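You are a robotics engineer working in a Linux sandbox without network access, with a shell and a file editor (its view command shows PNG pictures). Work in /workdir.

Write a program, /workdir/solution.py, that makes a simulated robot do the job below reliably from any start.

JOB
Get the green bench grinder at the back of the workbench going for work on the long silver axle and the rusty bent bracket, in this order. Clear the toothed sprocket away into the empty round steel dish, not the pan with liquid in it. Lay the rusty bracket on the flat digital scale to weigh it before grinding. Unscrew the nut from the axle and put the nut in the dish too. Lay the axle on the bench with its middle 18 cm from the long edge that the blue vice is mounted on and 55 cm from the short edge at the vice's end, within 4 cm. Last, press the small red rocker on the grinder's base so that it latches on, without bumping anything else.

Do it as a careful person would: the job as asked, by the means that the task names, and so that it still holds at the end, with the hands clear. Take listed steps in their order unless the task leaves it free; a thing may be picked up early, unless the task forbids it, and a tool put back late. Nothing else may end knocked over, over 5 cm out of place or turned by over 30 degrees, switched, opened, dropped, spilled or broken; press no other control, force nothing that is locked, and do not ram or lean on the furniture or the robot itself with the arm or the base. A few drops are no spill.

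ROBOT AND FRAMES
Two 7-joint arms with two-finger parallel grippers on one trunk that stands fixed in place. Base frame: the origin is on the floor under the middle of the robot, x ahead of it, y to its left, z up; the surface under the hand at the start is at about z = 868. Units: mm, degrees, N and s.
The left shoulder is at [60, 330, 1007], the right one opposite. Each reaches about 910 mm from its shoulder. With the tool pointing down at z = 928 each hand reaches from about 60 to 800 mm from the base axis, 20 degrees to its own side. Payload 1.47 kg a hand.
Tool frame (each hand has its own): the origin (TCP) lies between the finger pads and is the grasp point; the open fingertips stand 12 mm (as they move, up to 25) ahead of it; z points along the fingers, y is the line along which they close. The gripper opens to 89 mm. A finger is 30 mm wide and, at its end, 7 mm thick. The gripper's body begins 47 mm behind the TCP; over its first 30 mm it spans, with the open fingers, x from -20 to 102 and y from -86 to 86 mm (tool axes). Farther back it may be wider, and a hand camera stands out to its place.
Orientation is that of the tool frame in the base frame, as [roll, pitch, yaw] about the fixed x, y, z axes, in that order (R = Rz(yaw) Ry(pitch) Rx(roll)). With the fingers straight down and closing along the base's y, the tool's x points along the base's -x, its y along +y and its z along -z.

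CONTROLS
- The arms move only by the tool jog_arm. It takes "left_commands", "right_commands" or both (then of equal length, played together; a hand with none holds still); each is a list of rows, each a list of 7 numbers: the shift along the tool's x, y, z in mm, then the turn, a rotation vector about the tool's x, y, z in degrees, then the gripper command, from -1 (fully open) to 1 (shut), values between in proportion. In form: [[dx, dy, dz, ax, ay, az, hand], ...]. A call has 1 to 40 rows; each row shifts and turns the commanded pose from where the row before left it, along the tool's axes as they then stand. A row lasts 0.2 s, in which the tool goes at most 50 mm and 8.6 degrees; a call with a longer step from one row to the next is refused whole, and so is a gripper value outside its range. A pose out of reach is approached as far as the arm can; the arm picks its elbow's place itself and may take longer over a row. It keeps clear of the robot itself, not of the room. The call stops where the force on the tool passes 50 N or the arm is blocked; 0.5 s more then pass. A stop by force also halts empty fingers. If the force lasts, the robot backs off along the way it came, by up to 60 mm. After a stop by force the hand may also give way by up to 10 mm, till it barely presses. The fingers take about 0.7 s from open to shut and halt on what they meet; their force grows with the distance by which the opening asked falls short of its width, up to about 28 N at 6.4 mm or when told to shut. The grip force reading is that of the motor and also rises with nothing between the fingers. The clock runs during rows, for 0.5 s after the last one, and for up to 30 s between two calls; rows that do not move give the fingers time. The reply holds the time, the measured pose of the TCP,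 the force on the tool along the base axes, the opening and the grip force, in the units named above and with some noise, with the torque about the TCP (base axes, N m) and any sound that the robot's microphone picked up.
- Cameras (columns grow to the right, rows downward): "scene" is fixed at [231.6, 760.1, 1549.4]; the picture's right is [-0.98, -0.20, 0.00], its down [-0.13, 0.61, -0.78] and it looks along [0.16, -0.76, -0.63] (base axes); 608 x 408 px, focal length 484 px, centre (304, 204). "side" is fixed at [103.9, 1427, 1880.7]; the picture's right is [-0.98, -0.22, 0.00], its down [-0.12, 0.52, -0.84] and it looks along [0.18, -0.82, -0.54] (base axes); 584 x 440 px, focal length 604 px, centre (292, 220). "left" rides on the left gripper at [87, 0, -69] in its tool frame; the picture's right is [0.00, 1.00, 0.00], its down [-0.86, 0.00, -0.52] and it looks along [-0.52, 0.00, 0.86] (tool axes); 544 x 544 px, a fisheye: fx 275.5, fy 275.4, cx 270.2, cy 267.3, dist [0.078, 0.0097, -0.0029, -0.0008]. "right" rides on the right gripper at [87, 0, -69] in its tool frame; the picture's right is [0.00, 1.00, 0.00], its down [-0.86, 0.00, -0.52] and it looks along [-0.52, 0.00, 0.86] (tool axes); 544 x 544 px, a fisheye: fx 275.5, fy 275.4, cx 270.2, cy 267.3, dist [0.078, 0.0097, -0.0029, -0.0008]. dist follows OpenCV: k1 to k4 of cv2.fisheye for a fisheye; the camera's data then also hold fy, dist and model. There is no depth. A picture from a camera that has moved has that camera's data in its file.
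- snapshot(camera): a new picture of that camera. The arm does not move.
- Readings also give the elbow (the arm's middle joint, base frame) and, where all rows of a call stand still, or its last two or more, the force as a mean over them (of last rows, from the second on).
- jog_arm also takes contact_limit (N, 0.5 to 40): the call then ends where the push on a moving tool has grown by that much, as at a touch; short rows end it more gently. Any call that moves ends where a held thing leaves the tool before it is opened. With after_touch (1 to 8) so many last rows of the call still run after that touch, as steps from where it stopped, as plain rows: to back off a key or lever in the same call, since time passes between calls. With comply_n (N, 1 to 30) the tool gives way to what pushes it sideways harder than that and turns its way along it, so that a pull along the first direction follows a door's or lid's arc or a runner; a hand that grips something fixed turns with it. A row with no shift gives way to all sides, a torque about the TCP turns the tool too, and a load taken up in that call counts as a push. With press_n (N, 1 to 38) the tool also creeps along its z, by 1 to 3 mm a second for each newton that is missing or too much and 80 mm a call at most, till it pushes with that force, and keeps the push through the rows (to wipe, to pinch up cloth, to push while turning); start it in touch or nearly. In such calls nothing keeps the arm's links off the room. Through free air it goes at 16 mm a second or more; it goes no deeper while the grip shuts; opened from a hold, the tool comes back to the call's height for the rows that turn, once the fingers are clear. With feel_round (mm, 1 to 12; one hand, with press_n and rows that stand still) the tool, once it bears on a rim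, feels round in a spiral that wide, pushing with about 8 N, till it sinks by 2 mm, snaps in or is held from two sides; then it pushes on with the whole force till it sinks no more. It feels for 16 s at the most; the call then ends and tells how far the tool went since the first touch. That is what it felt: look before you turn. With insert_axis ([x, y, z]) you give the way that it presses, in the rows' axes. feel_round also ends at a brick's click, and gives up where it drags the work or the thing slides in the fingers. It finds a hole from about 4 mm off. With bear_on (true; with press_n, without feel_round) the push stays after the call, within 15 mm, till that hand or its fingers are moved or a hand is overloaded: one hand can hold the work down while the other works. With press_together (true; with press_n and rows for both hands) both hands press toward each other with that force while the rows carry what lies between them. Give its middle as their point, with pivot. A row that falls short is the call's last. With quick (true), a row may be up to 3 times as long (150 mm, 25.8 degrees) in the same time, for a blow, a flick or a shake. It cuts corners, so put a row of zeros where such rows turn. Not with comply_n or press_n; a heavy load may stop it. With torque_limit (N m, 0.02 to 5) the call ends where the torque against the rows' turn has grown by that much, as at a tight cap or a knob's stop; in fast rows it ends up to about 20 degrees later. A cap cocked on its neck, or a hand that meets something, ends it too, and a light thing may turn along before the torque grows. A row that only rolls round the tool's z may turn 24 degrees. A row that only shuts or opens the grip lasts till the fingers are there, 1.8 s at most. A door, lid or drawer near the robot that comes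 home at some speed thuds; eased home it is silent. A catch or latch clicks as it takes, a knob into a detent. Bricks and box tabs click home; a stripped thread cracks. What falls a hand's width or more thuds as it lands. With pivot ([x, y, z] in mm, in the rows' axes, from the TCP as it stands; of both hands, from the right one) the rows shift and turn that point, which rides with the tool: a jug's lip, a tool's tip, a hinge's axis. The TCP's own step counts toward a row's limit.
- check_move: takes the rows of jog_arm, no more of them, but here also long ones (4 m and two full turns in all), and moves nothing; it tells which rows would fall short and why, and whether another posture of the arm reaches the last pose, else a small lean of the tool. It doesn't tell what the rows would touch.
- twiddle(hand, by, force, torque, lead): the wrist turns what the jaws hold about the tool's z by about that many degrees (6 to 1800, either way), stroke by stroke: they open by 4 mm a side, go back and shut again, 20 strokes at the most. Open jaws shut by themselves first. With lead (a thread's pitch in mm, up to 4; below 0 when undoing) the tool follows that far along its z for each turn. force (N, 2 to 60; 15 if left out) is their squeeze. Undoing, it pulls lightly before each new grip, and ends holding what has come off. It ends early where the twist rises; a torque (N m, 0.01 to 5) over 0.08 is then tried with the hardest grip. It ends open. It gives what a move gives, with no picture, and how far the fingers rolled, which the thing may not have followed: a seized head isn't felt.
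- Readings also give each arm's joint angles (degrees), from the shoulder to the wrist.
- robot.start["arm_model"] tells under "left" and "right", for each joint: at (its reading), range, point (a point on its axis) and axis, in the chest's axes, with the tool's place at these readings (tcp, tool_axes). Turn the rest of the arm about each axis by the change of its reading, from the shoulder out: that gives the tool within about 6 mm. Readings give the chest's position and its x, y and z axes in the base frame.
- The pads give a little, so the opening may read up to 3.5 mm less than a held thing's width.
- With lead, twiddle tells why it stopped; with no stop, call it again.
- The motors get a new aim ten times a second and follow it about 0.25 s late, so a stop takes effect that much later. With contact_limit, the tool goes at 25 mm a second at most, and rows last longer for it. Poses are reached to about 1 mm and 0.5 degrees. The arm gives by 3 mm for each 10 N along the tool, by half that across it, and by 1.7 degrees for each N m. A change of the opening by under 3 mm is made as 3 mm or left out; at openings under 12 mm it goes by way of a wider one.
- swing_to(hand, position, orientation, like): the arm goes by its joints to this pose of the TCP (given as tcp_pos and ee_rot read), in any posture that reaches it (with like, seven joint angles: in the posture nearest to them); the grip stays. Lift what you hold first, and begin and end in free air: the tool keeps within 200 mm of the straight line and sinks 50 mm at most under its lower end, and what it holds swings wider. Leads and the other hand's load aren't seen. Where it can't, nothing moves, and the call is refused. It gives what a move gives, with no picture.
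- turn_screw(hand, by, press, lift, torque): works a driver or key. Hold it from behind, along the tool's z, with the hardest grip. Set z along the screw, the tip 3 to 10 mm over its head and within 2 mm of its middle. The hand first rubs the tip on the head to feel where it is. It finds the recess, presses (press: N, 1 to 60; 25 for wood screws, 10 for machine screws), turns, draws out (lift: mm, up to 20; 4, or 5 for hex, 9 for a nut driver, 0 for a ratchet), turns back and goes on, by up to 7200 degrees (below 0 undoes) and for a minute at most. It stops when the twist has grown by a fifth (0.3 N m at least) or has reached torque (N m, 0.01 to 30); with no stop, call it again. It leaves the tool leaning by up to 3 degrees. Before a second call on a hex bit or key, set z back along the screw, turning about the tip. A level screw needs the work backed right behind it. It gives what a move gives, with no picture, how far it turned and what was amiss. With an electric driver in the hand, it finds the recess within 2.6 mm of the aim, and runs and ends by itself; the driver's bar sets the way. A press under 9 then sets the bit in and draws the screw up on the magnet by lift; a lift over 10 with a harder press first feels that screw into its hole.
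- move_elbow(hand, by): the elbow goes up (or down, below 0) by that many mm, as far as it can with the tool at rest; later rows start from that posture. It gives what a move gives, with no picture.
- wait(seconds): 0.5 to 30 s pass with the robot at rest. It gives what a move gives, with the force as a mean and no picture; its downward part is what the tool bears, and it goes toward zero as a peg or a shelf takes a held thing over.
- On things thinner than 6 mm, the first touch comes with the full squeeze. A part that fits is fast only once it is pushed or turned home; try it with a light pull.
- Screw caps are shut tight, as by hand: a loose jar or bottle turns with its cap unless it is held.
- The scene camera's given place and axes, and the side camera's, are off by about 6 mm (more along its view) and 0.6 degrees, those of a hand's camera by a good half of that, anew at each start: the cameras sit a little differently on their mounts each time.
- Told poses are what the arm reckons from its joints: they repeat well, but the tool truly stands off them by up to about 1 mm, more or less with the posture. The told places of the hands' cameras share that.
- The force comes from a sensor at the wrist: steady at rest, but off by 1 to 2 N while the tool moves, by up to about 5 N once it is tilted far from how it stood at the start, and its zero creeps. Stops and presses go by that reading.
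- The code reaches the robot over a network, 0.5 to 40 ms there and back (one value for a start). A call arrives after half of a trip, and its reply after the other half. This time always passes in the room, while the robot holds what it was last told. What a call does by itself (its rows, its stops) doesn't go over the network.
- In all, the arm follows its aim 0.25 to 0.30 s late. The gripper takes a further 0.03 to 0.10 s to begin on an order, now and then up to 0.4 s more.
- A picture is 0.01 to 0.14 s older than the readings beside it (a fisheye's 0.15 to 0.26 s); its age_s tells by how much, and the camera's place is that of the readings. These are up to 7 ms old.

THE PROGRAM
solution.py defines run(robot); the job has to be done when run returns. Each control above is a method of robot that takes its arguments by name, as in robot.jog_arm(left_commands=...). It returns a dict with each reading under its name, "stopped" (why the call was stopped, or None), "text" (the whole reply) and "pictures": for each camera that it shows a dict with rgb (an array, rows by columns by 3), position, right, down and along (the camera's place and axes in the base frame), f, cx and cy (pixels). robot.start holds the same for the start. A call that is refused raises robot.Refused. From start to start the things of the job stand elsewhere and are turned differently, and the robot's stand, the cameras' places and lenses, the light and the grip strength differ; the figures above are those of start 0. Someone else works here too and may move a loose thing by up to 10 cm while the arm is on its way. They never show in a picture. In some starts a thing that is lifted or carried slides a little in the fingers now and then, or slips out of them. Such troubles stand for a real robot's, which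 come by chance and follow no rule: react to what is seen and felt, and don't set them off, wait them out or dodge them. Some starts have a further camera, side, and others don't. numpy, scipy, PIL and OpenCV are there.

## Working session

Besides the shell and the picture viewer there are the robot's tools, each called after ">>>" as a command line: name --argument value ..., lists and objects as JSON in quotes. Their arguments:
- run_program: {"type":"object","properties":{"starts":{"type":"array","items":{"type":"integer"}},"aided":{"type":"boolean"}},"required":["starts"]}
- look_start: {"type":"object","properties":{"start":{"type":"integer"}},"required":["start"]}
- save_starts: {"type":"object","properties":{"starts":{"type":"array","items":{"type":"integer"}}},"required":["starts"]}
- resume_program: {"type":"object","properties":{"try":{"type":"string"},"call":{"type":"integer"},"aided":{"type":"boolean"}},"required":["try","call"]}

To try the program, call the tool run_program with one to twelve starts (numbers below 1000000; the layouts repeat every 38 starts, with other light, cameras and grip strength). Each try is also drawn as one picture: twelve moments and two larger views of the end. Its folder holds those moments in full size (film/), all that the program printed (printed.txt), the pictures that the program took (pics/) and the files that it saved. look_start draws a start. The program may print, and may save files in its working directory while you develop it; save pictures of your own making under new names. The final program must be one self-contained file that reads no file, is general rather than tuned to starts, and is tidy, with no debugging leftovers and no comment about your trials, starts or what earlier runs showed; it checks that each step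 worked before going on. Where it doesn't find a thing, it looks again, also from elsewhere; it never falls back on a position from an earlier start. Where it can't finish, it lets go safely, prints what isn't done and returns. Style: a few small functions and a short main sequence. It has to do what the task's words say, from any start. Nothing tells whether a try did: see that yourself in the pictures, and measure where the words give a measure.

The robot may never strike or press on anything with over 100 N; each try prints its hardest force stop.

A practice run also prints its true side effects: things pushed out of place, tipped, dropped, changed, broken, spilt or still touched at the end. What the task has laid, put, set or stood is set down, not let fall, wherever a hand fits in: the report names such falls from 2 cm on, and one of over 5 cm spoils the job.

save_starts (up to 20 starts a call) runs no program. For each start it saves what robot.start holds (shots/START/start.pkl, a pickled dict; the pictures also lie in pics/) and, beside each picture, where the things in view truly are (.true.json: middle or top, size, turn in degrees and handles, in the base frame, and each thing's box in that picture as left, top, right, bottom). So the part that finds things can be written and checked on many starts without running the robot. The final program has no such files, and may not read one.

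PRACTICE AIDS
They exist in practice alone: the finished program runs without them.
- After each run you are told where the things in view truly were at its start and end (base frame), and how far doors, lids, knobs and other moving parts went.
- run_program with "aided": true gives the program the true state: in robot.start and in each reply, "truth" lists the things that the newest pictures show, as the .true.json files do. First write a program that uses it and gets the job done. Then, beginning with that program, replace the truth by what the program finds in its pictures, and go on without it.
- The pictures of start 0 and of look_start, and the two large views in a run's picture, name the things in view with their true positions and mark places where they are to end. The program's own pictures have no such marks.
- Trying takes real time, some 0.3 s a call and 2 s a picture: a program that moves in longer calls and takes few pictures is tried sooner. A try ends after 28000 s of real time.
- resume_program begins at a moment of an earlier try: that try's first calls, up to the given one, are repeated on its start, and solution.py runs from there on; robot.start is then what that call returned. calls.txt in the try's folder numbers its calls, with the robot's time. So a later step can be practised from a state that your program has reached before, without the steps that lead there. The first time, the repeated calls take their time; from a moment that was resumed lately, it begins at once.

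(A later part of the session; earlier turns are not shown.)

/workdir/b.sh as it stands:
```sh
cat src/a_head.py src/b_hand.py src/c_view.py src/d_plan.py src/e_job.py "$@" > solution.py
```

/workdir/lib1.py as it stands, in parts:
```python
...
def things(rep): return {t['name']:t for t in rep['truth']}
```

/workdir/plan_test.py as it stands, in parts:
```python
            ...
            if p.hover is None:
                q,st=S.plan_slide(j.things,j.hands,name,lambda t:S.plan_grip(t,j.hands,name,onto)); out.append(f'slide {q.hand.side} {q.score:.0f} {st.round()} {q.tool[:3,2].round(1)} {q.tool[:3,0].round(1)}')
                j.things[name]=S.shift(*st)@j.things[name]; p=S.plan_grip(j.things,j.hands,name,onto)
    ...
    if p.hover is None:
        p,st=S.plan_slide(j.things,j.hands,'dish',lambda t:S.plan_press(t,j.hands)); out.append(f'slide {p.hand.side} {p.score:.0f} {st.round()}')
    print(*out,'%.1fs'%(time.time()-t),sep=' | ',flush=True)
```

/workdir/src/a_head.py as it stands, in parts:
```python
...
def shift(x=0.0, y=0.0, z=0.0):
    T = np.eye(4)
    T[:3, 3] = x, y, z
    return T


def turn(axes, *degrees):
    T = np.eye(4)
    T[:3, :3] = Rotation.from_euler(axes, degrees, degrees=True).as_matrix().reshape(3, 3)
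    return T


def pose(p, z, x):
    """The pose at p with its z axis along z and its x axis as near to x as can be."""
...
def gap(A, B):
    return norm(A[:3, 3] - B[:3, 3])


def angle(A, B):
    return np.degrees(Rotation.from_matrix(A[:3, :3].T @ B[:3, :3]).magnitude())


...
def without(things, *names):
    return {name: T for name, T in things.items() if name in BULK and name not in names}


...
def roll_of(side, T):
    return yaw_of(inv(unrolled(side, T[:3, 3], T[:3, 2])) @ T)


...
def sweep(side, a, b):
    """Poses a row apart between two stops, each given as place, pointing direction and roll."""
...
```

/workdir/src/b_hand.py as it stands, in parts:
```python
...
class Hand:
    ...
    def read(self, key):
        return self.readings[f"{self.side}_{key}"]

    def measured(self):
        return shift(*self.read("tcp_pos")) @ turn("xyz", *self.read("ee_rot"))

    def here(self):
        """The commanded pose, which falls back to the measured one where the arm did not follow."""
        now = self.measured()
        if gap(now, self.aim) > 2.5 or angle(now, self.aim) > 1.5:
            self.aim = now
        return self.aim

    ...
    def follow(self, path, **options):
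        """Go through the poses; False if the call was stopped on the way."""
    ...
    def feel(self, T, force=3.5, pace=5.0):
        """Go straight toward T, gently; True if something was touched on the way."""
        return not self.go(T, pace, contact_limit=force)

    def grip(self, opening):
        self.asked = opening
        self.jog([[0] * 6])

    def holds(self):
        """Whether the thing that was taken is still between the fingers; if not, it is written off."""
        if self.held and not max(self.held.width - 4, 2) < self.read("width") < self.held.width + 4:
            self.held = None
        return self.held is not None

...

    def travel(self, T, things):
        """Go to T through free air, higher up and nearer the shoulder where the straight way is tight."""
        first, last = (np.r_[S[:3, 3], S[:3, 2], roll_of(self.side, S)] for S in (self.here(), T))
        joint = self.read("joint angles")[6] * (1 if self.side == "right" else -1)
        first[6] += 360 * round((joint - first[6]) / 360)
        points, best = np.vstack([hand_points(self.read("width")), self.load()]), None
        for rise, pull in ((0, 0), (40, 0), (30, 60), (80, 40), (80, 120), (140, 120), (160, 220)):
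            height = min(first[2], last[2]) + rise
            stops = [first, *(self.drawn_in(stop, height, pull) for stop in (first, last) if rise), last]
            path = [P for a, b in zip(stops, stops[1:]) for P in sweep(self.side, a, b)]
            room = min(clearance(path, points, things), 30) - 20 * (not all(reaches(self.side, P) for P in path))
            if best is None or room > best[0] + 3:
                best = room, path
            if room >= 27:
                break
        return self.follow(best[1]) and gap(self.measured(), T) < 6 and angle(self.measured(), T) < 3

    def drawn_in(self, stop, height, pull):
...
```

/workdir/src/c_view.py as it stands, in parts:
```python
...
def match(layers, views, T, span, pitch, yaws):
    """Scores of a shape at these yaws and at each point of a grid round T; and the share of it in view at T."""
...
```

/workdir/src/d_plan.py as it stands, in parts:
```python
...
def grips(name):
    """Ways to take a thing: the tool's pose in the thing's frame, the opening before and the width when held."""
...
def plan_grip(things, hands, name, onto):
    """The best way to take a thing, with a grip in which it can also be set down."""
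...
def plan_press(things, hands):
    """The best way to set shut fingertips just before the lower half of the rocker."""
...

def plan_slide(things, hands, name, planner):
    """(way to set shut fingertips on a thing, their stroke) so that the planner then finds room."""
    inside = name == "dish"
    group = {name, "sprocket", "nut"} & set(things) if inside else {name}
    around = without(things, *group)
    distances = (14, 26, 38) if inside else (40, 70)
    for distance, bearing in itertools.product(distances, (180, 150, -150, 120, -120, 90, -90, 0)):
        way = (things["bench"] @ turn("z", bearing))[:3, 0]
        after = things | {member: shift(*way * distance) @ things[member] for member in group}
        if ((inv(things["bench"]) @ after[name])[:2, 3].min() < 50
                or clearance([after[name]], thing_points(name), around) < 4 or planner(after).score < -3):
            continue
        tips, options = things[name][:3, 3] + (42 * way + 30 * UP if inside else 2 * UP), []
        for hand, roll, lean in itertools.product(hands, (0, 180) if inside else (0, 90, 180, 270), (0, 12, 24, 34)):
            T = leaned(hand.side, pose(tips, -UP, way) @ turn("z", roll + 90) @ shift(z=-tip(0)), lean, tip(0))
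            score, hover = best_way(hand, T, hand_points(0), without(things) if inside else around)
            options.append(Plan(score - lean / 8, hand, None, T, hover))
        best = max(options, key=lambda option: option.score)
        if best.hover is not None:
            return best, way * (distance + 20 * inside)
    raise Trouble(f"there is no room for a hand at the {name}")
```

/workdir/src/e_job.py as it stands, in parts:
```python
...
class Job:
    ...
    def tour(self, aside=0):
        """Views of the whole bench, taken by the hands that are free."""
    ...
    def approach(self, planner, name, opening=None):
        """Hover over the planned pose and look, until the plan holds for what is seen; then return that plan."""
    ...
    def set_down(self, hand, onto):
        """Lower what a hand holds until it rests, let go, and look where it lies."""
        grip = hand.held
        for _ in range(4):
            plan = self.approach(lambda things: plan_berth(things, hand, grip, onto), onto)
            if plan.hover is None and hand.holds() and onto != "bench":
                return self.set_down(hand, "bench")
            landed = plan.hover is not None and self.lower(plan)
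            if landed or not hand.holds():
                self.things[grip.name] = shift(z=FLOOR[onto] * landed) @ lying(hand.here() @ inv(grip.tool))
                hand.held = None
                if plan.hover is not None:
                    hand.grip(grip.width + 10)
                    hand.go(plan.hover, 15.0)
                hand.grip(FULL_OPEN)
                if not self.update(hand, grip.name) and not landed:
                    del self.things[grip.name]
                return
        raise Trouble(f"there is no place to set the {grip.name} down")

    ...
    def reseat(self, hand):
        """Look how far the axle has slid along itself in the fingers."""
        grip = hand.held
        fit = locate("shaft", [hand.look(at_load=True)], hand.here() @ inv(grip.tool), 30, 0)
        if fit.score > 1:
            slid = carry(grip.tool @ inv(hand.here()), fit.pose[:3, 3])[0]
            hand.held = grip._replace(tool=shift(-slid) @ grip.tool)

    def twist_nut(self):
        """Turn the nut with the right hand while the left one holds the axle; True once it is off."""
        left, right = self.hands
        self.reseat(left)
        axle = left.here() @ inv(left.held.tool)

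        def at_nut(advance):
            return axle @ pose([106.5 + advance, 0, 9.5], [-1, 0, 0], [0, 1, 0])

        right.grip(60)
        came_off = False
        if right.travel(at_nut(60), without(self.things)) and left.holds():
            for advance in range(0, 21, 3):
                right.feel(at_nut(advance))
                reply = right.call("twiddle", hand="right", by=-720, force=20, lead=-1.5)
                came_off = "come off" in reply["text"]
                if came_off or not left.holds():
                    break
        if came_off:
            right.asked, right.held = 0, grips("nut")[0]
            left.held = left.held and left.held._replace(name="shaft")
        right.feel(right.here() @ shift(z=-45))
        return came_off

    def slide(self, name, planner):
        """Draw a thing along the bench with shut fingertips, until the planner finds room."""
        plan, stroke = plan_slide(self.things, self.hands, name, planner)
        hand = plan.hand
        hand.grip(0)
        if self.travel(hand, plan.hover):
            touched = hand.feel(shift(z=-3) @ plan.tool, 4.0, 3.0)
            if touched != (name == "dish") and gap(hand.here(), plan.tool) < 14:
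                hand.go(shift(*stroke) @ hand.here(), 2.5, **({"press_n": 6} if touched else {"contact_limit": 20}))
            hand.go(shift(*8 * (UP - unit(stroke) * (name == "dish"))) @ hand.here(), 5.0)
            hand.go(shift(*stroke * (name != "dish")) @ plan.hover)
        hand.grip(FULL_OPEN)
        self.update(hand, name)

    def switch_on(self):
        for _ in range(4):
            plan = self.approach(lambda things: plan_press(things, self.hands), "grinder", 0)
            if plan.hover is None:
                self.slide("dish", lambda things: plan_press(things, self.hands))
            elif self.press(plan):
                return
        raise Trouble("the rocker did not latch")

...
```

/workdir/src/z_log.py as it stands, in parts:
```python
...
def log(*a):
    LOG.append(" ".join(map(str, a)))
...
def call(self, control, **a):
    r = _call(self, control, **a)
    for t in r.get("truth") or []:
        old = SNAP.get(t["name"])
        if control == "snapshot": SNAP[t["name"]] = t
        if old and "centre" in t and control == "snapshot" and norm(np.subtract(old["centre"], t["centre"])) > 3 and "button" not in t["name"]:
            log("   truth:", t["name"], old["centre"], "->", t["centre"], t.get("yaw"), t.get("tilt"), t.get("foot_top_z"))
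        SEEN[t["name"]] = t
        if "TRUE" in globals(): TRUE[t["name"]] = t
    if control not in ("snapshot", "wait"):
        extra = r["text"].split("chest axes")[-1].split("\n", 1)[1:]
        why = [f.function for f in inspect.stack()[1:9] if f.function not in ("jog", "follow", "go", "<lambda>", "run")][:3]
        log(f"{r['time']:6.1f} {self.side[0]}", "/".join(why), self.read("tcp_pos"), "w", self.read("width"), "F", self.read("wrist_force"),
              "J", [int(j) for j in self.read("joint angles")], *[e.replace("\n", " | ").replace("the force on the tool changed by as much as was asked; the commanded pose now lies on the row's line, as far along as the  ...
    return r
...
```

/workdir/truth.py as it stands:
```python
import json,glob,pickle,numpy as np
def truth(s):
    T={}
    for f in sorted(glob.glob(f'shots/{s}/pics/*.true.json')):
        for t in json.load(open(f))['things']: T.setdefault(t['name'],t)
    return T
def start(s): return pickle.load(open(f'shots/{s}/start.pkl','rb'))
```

```bash
cd /workdir && cut -c1-200 runs/011_start46/log.txt | grep -v "^   look" | sed 's/F \[[^]]*\] J \[[^]]*\]//' | awk 'NR>20' | grep -v "fit \(scale\|axle\)" | head -190
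```

```text
  83.5 r travel/travel/approach [370.2, 250.5, 991.4] w 88.9 
     fit sprocket 1.82 sh 1.00 [369.  249.4 868. ] -4.4
  89.6 r approach/take/put [368.6, 249.6, 991.6] w 88.9 
  95.0 r feel/pick/take [370.1, 249.2, 880.3] w 88.9  stopped in row 23 (right hand): TOUCH
  95.7 r pick/take/put [368.6, 249.1, 886.5] w 88.9 
  97.4 r grip/pick/take [368.8, 249.0, 886.4] w 73.4 
  98.3 r pick/take/put [369.0, 249.6, 894.3] w 73.4 
 102.9 r feel/pick/take [366.8, 249.6, 992.4] w 34.9  heard: thud | stopped in row 20 (right hand): the held thing left the tool; the commanded pose 
 104.2 r grip/pick/take [367.0, 249.7, 992.4] w 88.6 
 105.0 r pick/take/put [369.1, 248.9, 991.8] w 88.6 
     fit sprocket 1.83 sh 1.00 [382.5 244.8 868. ] -4.4
 111.0 r grip/approach/take [369.0, 248.9, 991.9] w 88.6 
 111.7 r travel/travel/approach [382.3, 245.3, 991.5] w 88.6 
     fit sprocket 1.81 sh 1.00 [382.5 244.8 868. ] -4.4
 117.7 r approach/take/put [382.6, 245.2, 991.6] w 88.6 
 123.1 r feel/pick/take [382.6, 245.4, 880.4] w 88.6  stopped in row 23 (right hand): TOUCH
 123.8 r pick/take/put [382.6, 245.1, 886.4] w 88.6 
 125.3 r grip/pick/take [382.4, 245.1, 886.4] w 74.2 
 126.2 r pick/take/put [382.0, 245.6, 894.3] w 74.2 
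 130.8 r feel/pick/take [382.6, 245.2, 990.4] w 74.2 
 134.2 r travel/travel/approach [509.3, 18.4, 999.7] w 0.0  stopped in row 9 (right hand): the held thing left the tool; the commanded pose is now the 
 135.6 r grip/set_down/put [509.2, 18.4, 999.4] w 88.9 
     fit dish 1.57 sh 0.85 [ 597.3 -113.1  868. ] -0.2
     fit sprocket 1.78 sh 1.00 [491.1  35.5 868. ] -27.6
     fit bracket 0.64 sh 0.76 [ 415.7 -202.   868. ] 55.4
 143.6 r grip/approach/take [509.2, 18.4, 999.4] w 88.9 
 144.5 r travel/travel/approach [491.0, 36.0, 992.0] w 88.9 
     fit dish 1.37 sh 0.75 [ 597.3 -114.   868. ] -0.2
     fit sprocket 1.89 sh 1.00 [490.7  35.7 868. ] -27.6
     fit bracket 0.69 sh 0.90 [ 423.5 -202.8  868. ] 67.9
 153.1 r approach/take/put [491.3, 35.8, 991.7] w 88.9 
 158.4 r feel/pick/take [490.7, 36.3, 880.3] w 88.9  stopped in row 23 (right hand): TOUCH
 159.2 r pick/take/put [490.9, 36.3, 886.6] w 88.9 
 161.0 r grip/pick/take [490.8, 36.4, 886.5] w 74.2 
 161.9 r pick/take/put [490.5, 35.8, 894.0] w 74.2 
 166.5 r feel/pick/take [490.5, 35.9, 992.7] w 74.2 
 169.0 r travel/travel/approach [544.3, -51.1, 1001.0] w 0.0  heard: thud | stopped in row 5 (right hand): the held thing left the tool; the commanded 
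 170.4 r grip/set_down/put [543.6, -51.4, 1001.0] w 88.9 
     fit dish 1.73 sh 0.96 [ 597.3 -114.8  868. ] -0.2
     fit sprocket 1.81 sh 1.00 [530.8 -26.7 868. ] -37.6
     fit bracket 1.64 sh 0.67 [ 442.4 -218.3  868. ] 89.8
 179.2 r grip/approach/take [543.7, -51.4, 1001.0] w 88.9 
 181.8 r travel/travel/approach [467.6, -26.8, 991.9] w 88.9 
     fit dish 2.01 sh 0.48 [ 594.8 -113.9  868. ] -0.2
     fit sprocket 2.08 sh 1.00 [529.5 -26.9 868. ] -39.1
     fit bracket 1.67 sh 0.70 [ 441.5 -218.4  868. ] 90.9
 190.7 r approach/take/put [466.6, -26.9, 991.9] w 88.9 
 197.1 r feel/pick/take [530.2, -25.3, 880.0] w 88.9  stopped in row 27 (right hand): TOUCH
 197.8 r pick/take/put [529.1, -26.6, 886.0] w 88.9 
 199.5 r grip/pick/take [529.1, -26.4, 886.1] w 74.2 
 200.4 r pick/take/put [528.9, -25.9, 894.6] w 74.2 
 205.7 r feel/pick/take [466.1, -27.6, 993.2] w 74.2 
 209.4 r travel/travel/approach [584.7, -118.2, 1005.6] w 74.2 
     fit dish 1.94 sh 0.73 [ 598.1 -114.8  868. ] -0.2
     fit bracket 0.43 sh 0.60 [ 374.9 -248.   868. ] 98.1
 213.8 r approach/set_down/put [586.2, -120.4, 1006.4] w 74.2 
 217.8 r feel/lower/set_down [585.4, -119.8, 922.6] w 74.2 
 219.9 r feel/lower/set_down [585.5, -119.6, 905.2] w 74.2 
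 221.7 r feel/lower/set_down [586.3, -119.5, 899.6] w 74.2  stopped in row 6 (right hand): TOUCH
 222.6 r grip/set_down/put [586.4, -119.5, 899.7] w 82.1 
 224.7 r set_down/put [585.2, -118.9, 1005.9] w 82.4 
 225.7 r grip/set_down/put [585.2, -118.9, 1005.8] w 88.9 
     fit dish 1.70 sh 1.00 [ 597.3 -114.8  868. ] -0.2
     fit sprocket 2.01 sh 1.00 [ 587.9 -118.9  882. ] 20.0
     fit bracket 1.70 sh 0.96 [ 443.6 -220.2  868. ] 91.9
 234.2 l grip/approach/take [229.7, 520.9, 1191.7] w 33.8 
 238.6 r travel/park/travel [230.7, -520.2, 1190.7] w 88.9 
 244.9 l travel/travel/approach [441.0, -161.4, 1006.9] w 33.8 
     fit dish 1.89 sh 0.46 [ 595.6 -114.8  868. ] -0.2
     fit sprocket 2.42 sh 0.63 [ 588.2 -118.4  882. ] 21.5
     fit bracket 1.76 sh 1.00 [ 443.6 -220.8  868. ] 91.9
 253.2 l approach/take/put [441.6, -162.4, 1005.6] w 33.8 
 258.1 l feel/pick/take [440.7, -162.3, 900.5] w 33.8 
 259.2 l grip/pick/take [440.8, -162.2, 900.6] w 4.7 
 260.2 l pick/take/put [440.6, -162.1, 907.5] w 4.7 
 264.7 l feel/pick/take [440.4, -162.7, 1004.9] w 4.7 
 268.3 l travel/travel/approach [609.4, 227.6, 1023.0] w 4.7 
 271.3 l approach/set_down/put [610.1, 227.9, 1023.5] w 4.7 
 275.2 l feel/lower/set_down [610.0, 228.4, 940.2] w 4.7 
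 277.3 l feel/lower/set_down [610.0, 228.2, 921.8] w 4.7 
 279.0 l feel/lower/set_down [610.6, 228.2, 918.4] w 4.7  stopped in row 6 (left hand): TOUCH
 279.9 l grip/set_down/put [610.2, 228.4, 918.5] w 14.8 
 281.9 l set_down/put [610.2, 227.3, 1022.4] w 14.8 
 283.2 l grip/set_down/put [610.1, 227.4, 1022.5] w 88.6 
     fit bracket 1.78 sh 1.00 [602.9 172.6 886. ] 81.2
 288.6 l grip/approach/take [610.1, 227.4, 1022.5] w 44.6 
 292.3 l travel/travel/approach [279.7, 163.0, 1000.0] w 44.6 
 294.9 l approach/take/unscrew [281.3, 160.7, 998.8] w 44.6 
 300.1 l feel/pick/take [281.2, 160.7, 891.6] w 44.6  stopped in row 23 (left hand): TOUCH
 300.8 l pick/take/unscrew [281.2, 160.6, 893.8] w 44.6 
 302.0 l grip/pick/take [281.3, 160.6, 893.7] w 11.5 
 302.9 l pick/take/unscrew [280.7, 161.0, 901.6] w 11.5 
 307.4 l feel/pick/take [281.0, 161.5, 999.5] w 11.5 
 309.3 l travel/travel/unscrew [431.3, 126.3, 1020.8] w 11.5 
     fit shaft 1.42 sh 0.68 [433. 110. 999.] -90.2
 311.6 r grip/twist_nut/unscrew [230.4, -520.4, 1190.3] w 60.1 
 315.9 r travel/twist_nut/unscrew [430.5, -20.4, 1105.2] w 60.1 
 319.2 r feel/twist_nut/unscrew [431.3, 28.1, 1068.7] w 60.1 
 380.4 r twist_nut/unscrew/<module> [430.6, 23.8, 1071.1] w 28.8  fingers rolled: -720.0 | strokes: 6
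 381.7 r feel/twist_nut/unscrew [430.8, 26.4, 1069.0] w 60.1 
 445.0 r twist_nut/unscrew/<module> [430.3, 24.2, 1071.1] w 28.8  fingers rolled: -720.0 | strokes: 6
 446.3 r feel/twist_nut/unscrew [430.2, 21.9, 1073.0] w 59.8 
 509.9 r twist_nut/unscrew/<module> [429.7, 17.5, 1074.6] w 28.8  fingers rolled: -720.0 | strokes: 6
 511.2 r feel/twist_nut/unscrew [430.2, 20.6, 1072.7] w 60.1 
 574.3 r twist_nut/unscrew/<module> [429.3, 16.7, 1075.6] w 28.8  fingers rolled: -720.0 | strokes: 6
 575.5 r feel/twist_nut/unscrew [431.1, 18.2, 1074.6] w 59.8 
 584.1 r twist_nut/unscrew/<module> [428.6, 13.6, 1078.8] w 18.4  fingers rolled: -140.0 | strokes: 2 | stopped: it has come off its thread and is s
 587.4 r feel/twist_nut/unscrew [427.8, -22.2, 1103.8] w 18.4 
 592.6 l travel/park/travel [382.5, 382.9, 963.4] w 11.5 
 595.0 r travel/travel/approach [639.5, -113.9, 1013.2] w 18.4 
     fit dish 1.65 sh 1.00 [ 596.4 -112.3  868. ] -0.2
     fit sprocket 2.07 sh 1.00 [ 587.5 -117.7  882. ] 21.5
 599.9 r approach/set_down/put [638.7, -110.8, 1012.8] w 18.4 
 603.8 r feel/lower/set_down [638.1, -111.2, 928.9] w 18.4 
 606.0 r feel/lower/set_down [638.5, -111.0, 912.9] w 18.4 
 607.2 r feel/lower/set_down [638.6, -110.9, 912.9] w 18.4  stopped in row 4 (right hand): TOUCH
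 608.1 r grip/set_down/put [638.5, -111.0, 912.5] w 28.4 
 610.1 r set_down/put [638.2, -112.3, 1012.0] w 28.4 
 611.4 r grip/set_down/put [638.1, -112.2, 1012.3] w 88.6 
     fit dish 1.61 sh 1.00 [ 599.8 -113.1  868. ] -0.2
     fit sprocket 2.09 sh 1.00 [ 587.2 -118.2  882. ] 21.5
     fit nut 1.50 sh 1.00 [ 641.4 -111.3  882. ] 149.8
 621.1 r travel/park/travel [230.9, -522.2, 1190.1] w 88.6 
 626.0 l travel/travel/approach [421.7, 208.9, 998.9] w 11.5 
     fit bracket 1.78 sh 0.97 [602.1 171.5 886. ] 81.2
 630.6 l approach/set_down/put [421.7, 209.1, 998.9] w 11.5 
 634.5 l feel/lower/set_down [422.1, 209.1, 915.4] w 11.5 
 636.7 l feel/lower/set_down [421.7, 208.8, 897.7] w 11.5 
 638.2 l feel/lower/set_down [422.1, 208.7, 893.3] w 11.9  stopped in row 5 (left hand): TOUCH
 639.1 l grip/set_down/put [421.9, 208.6, 893.3] w 22.0 
 641.3 l set_down/put [420.9, 209.1, 999.7] w 22.0 
 642.6 l grip/set_down/put [421.2, 209.1, 999.5] w 88.9 
     fit bracket 1.76 sh 0.98 [602.2 172.1 886. ] 81.2
     fit shaft 1.68 sh 1.00 [422.1 211.2 868. ] 89.8
 660.0 r grip/slide/switch_on [230.6, -521.6, 1190.4] w 0.0 
 664.3 l travel/park/travel [229.3, 518.7, 1192.4] w 88.9 
 669.3 r travel/travel/slide [554.6, -113.3, 1027.0] w 0.0 
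 677.0 r feel/slide/switch_on [554.3, -113.4, 918.7] w 0.0 
 682.3 r slide/switch_on/<module> [498.7, -113.6, 920.8] w 0.0 
 683.5 r slide/switch_on/<module> [505.7, -113.2, 928.2] w 0.0 
 685.2 r slide/switch_on/<module> [553.3, -112.2, 1024.8] w 0.0 
 686.5 r grip/slide/switch_on [553.4, -112.4, 1024.7] w 88.9 
     fit dish 1.52 sh 1.00 [ 565.6 -113.9  868. ] -0.2
     fit sprocket 2.24 sh 1.00 [ 558.  -116.4  882. ] 21.5
     fit nut 1.42 sh 1.00 [ 608.8 -110.4  882. ] 144.8
 691.0 l grip/slide/switch_on [229.1, 518.5, 1192.3] w 0.0 
 695.9 r travel/park/travel [231.4, -521.4, 1192.0] w 88.9 
 702.0 l travel/travel/slide [523.8, -114.1, 1029.3] w 0.0 
 709.8 l feel/slide/switch_on [524.1, -114.5, 921.2] w 0.0 
 713.1 l slide/switch_on/<module> [492.8, -113.6, 922.9] w 0.0 
 714.2 l slide/switch_on/<module> [498.5, -114.8, 928.7] w 0.0 
 715.9 l slide/switch_on/<module> [522.2, -114.0, 1027.5] w 0.0 
 717.2 l grip/slide/switch_on [523.4, -113.2, 1027.6] w 88.9 
     fit dish 1.54 sh 1.00 [ 556.4 -112.2  868. ] -0.2
     fit sprocket 1.91 sh 1.00 [ 546.5 -116.1  882. ] 21.3
     fit nut 1.30 sh 1.00 [ 595.6 -110.8  882. ] 144.8
 720.9 r grip/approach/switch_on [231.9, -520.6, 1191.4] w 0.0 
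 726.8 l travel/park/travel [228.6, 520.0, 1190.1] w 88.9 
 734.7 r travel/travel/approach [660.3, -118.3, 1008.7] w 0.0 
     fit dish 1.67 sh 0.46 [ 554.8 -111.3  868. ] -0.2
     fit sprocket 0.66 sh 0.95 [ 594.1 -109.1  882. ] 20.0
     fit nut 1.56 sh 1.00 [ 593.4 -109.6  882. ] 154.8
 737.8 r approach/switch_on/<module> [660.4, -118.4, 1008.5] w 0.0 
 742.7 r feel/press/switch_on [659.8, -118.7, 903.5] w 0.0 
 745.8 r feel/press/switch_on [669.5, -118.3, 903.8] w 0.0  heard: click | stopped in row 13 (right hand): TOUCH
 746.7 r press/switch_on/<module> [660.7, -119.7, 903.5] w 0.0 
 748.4 r press/switch_on/<module> [659.3, -119.9, 1008.3] w 0.0 
 755.8 r travel/park/let_go [227.6, -522.9, 1184.0] w 0.0 
```

```bash
cd /workdir && cat > elb.py <<'E'
import sys,re,glob,numpy as np
from truth import start
from scipy.spatial.transform import Rotation as Ro
st=start(0); M=st['arm_model']
def elbow(side,J):
    js=M[side]['joints'] if isinstance(M[side],dict) and 'joints' in M[side] else M[side]
    p=np.array(st[side+'_elbow'],float)-st['chest position']
    for j,q in reversed(list(zip(js[:3],J[:3]))):
        c=np.array(j['point']); p=c+Ro.from_rotvec(np.array(j['axis'])*np.radians(q-j['at'])).apply(p-c)
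    return p+st['chest position']
for run in [r for p in sys.argv[1:] for r in sorted(glob.glob('runs/'+p))]:
    o=[]
    for l in open(run+'/log.txt'):
        m=re.match(r'\s*([\d.]+) ([lr]) (\S+) .* J (\[[^]]*\])',l)
        if m: o.append((elbow({'l':'left','r':'right'}[m[2]],eval(m[4]))[2].round(),m[1],m[2],m[3]))
    print(run,*[' '.join(map(str,x)) for x in sorted(o)[:3]],sep=' | ')
E
python elb.py '009*' '011*'
```

```text
Traceback (most recent call last):
  File "/workdir/elb.py", line 15, in <module>
    if m: o.append((elbow({'l':'left','r':'right'}[m[2]],eval(m[4]))[2].round(),m[1],m[2],m[3]))
                    ~~~~~^^^^^^^^^^^^^^^^^^^^^^^^^^^^^^^^^^^^^^^^^^^
  File "/workdir/elb.py", line 8, in elbow
    for j,q in reversed(list(zip(js[:3],J[:3]))):
                                 ~~^^^^
KeyError: slice(None, 3, None)
```

```bash
cd /workdir && python -c "
from truth import start
M=start(0)['arm_model']; print(str(M['right'])[:900])"
```

```text
{'at': [64.12, -24.28, -24.09, 112.32, -9.69, 90.08, -138.05], 'range': [[-175.0, 175.0], [-116.0, 118.0], [-175.0, 175.0], [-3.0, 181.0], [-175.0, 175.0], [-95.0, 178.0], [-175.0, 175.0]], 'point': [[60.0, -330.0, 0.0], [60.0, -330.0, 0.0], [7.4, -438.4, 267.1], [45.8, -408.4, 286.8], [309.2, -189.3, 363.6], [309.2, -189.3, 363.6], [365.7, -138.6, 266.5]], 'axis': [[0.0, 0.0, 1.0], [-0.8997, 0.4365, 0.0], [-0.1795, -0.3699, 0.9116], [-0.6589, 0.7333, 0.1678], [0.7439, 0.6683, 0.0011], [-0.6683, 0.7439, -0.0004], [0.0, -0.0006, -1.0]], 'slides': [False, False, False, False, False, False, False], 'tcp': [365.7, -138.6, 116.7], 'tool_axes': [[-1.0, 0.0003, 0.0], [0.0003, 1.0, -0.0006], [0.0, -0.0006, -1.0]]}
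```

```bash
cd /workdir && sed -i "s/^    js=M.*/    m=M[side]; js=[dict(point=p,axis=a,at=t) for p,a,t in zip(m['point'],m['axis'],m['at'])]/" elb.py && python elb.py '009*' '011*'
```

```text
runs/009_start1 | 1109.0 150.4 r travel/twist_nut/unscrew | 1121.0 66.8 l feel/lower/set_down | 1121.0 68.2 l feel/lower/set_down
runs/009_start10 | 1217.0 25.8 l travel/travel/_tour | 1234.0 11.6 r travel/travel/_tour | 1238.0 136.8 r travel/twist_nut/unscrew
runs/009_start2 | 1127.0 136.1 r travel/twist_nut/unscrew | 1159.0 467.1 r feel/press/switch_on | 1165.0 96.8 r feel/lower/set_down
runs/009_start23 | 1195.0 87.7 l feel/pick/take | 1195.0 88.9 l grip/pick/take | 1195.0 89.9 l pick/take/put
runs/009_start5 | 1198.0 204.1 l pick/take/unscrew | 1200.0 195.2 l travel/travel/approach | 1201.0 196.1 l approach/take/unscrew
runs/009_start8 | 1178.0 56.0 r feel/pick/take | 1182.0 56.8 r pick/take/put | 1182.0 58.4 r grip/pick/take
runs/011_start38 | 1197.0 137.7 l feel/pick/take | 1197.0 138.9 l grip/pick/take | 1197.0 139.9 l pick/take/put
runs/011_start43 | 1151.0 201.9 l feel/pick/take | 1152.0 202.6 l pick/take/unscrew | 1152.0 203.8 l grip/pick/take
runs/011_start46 | 1177.0 123.1 r feel/pick/take | 1177.0 95.0 r feel/pick/take | 1181.0 123.8 r pick/take/put
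runs/011_start67 | 970.0 264.7 r feel/twist_nut/unscrew | 971.0 392.6 r feel/twist_nut/unscrew | 1081.0 475.1 r twist_nut/unscrew/<module>
```

```bash
cd /workdir && python - <<'E'
def sub(f,a,b,n=1):
    s=open(f).read(); assert s.count(a)>=1,(f,a); open(f,'w').write(s.replace(a,b) if n==0 else s.replace(a,b,n))
A,B,C,D,J=[f'src/{n}.py' for n in('a_head','b_hand','c_view','d_plan','e_job')]
sub(B,'''    def travel(self, T, things):
        """Go to T through free air, higher up and nearer the shoulder where the straight way is tight."""
        first, last = (np.r_[S[:3, 3], S[:3, 2], roll_of(self.side, S)] for S in (self.here(), T))
        joint = self.read("joint angles")[6] * (1 if self.side == "right" else -1)
        first[6] += 360 * round((joint - first[6]) / 360)
''','''    def ends(self, T):
        """The present pose and T as stops of a sweep, which rolls the way that the last joint allows."""
        first, last = (np.r_[S[:3, 3], S[:3, 2], roll_of(self.side, S)] for S in (self.here(), T))
        joint = self.read("joint angles")[6] * (1 if self.side == "right" else -1)
        first[6] += 360 * round((joint - first[6]) / 360)
        return first, last

    def travel(self, T, things):
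        """Go to T through free air, higher up and nearer the shoulder where the straight way is tight."""
        first, last = self.ends(T)
''')
sub(B,'''        return self.follow(best[1]) and gap(self.measured(), T) < 6 and angle(self.measured(), T) < 3
''','''        arrived = self.follow(best[1]) and gap(self.measured(), T) < 6 and angle(self.measured(), T) < 3
        if arrived and self.read("elbow")[2] < 1180:
            self.call("move_elbow", hand=self.side, by=80)
        return arrived
''')
s=open(J).read(); i=s.index('    def twist_nut'); j=s.index('    def slide')
s=s[:i]+'''    def twist_nut(self):
        """Turn the nut with the right hand while the left one holds the axle; True once it is off."""
        left, right = self.hands
        self.reseat(left)
        at_nut = left.here() @ inv(left.held.tool) @ pose([106.5, 0, 9.5], [-1, 0, 0], [0, 1, 0])
        right.grip(60)
        came_off = False
        if right.travel(at_nut @ shift(z=-60), without(self.things)) and left.holds() and not right.feel(at_nut):
            right.grip(0)
            on_nut = 16 < right.read("width") < 25
            for advance in range(0, 21 * on_nut, 3):
                right.grip(50)
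                right.follow(sweep(right.side, *right.ends(at_nut @ shift(z=-advance) @ turn("z", 65))))
                came_off = "come off" in right.call("twiddle", hand="right", by=-720, force=20, lead=-1.5)["text"]
                if came_off or not left.holds():
                    break
        if came_off:
            right.asked, right.held = 0, grips("nut")[0]
            left.held = left.held and left.held._replace(name="shaft")
        else:
            right.grip(60)
        right.feel(right.here() @ shift(z=-45))
        return came_off

'''+s[j:]
open(J,'w').write(s)
sub(D,'''def plan_slide(things, hands, name, planner):''','''def plan_slide(things, hands, name, planner, distances):''')
sub(D,'''    distances = (14, 26, 38) if inside else (40, 70)
''','')
sub(D,"distance + 20 * inside","distance + 25 * inside")
sub(J,'''    def slide(self, name, planner):''','''    def slide(self, name, planner, distances=(40, 70)):''')
sub(J,"plan_slide(self.things, self.hands, name, planner)","plan_slide(self.things, self.hands, name, planner, distances)")
sub(J,'''        for _ in range(4):
            plan = self.approach(lambda things: plan_press''','''        home = self.things["dish"]
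        for _ in range(5):
            plan = self.approach(lambda things: plan_press''')
sub(J,'''                self.slide("dish", lambda things: plan_press(things, self.hands))
''','''                leeway = 44 - gap(self.things["dish"], home)
                self.slide("dish", lambda things: plan_press(things, self.hands), np.arange(leeway - 4, 3, -12)[::-1])
''')
sub('plan_test.py',"lambda t:S.plan_grip(t,j.hands,name,onto))","lambda t:S.plan_grip(t,j.hands,name,onto),(40,70))")
sub('plan_test.py',"lambda t:S.plan_press(t,j.hands))","lambda t:S.plan_press(t,j.hands),(4,16,28,40))")
sub('src/z_log.py','''"J", [int(j)''','''"E", int(self.read("elbow")[2]), "J", [int(j)''')
E
cat > lg.sh <<'E'
# lg.sh run : the unusual lines of a try's log
for r in "$@"; do echo "== $r"; cat runs/$r/printed.txt | grep -v "^real"; grep -n "heard\|left the tool\|blocked\|short\|force stop\|slide\|seek\|tour.*put\|move_elbow" runs/$r/log.txt | grep -v "click\|look" | sed 's/F \[[^]]*\]//; s/; the commanded pose.*//' | cut -c1-200 | head -${N:-12}; done
E
sh b.sh src/z_log.py; python -c "import solution"
```

```text
(no output)
```

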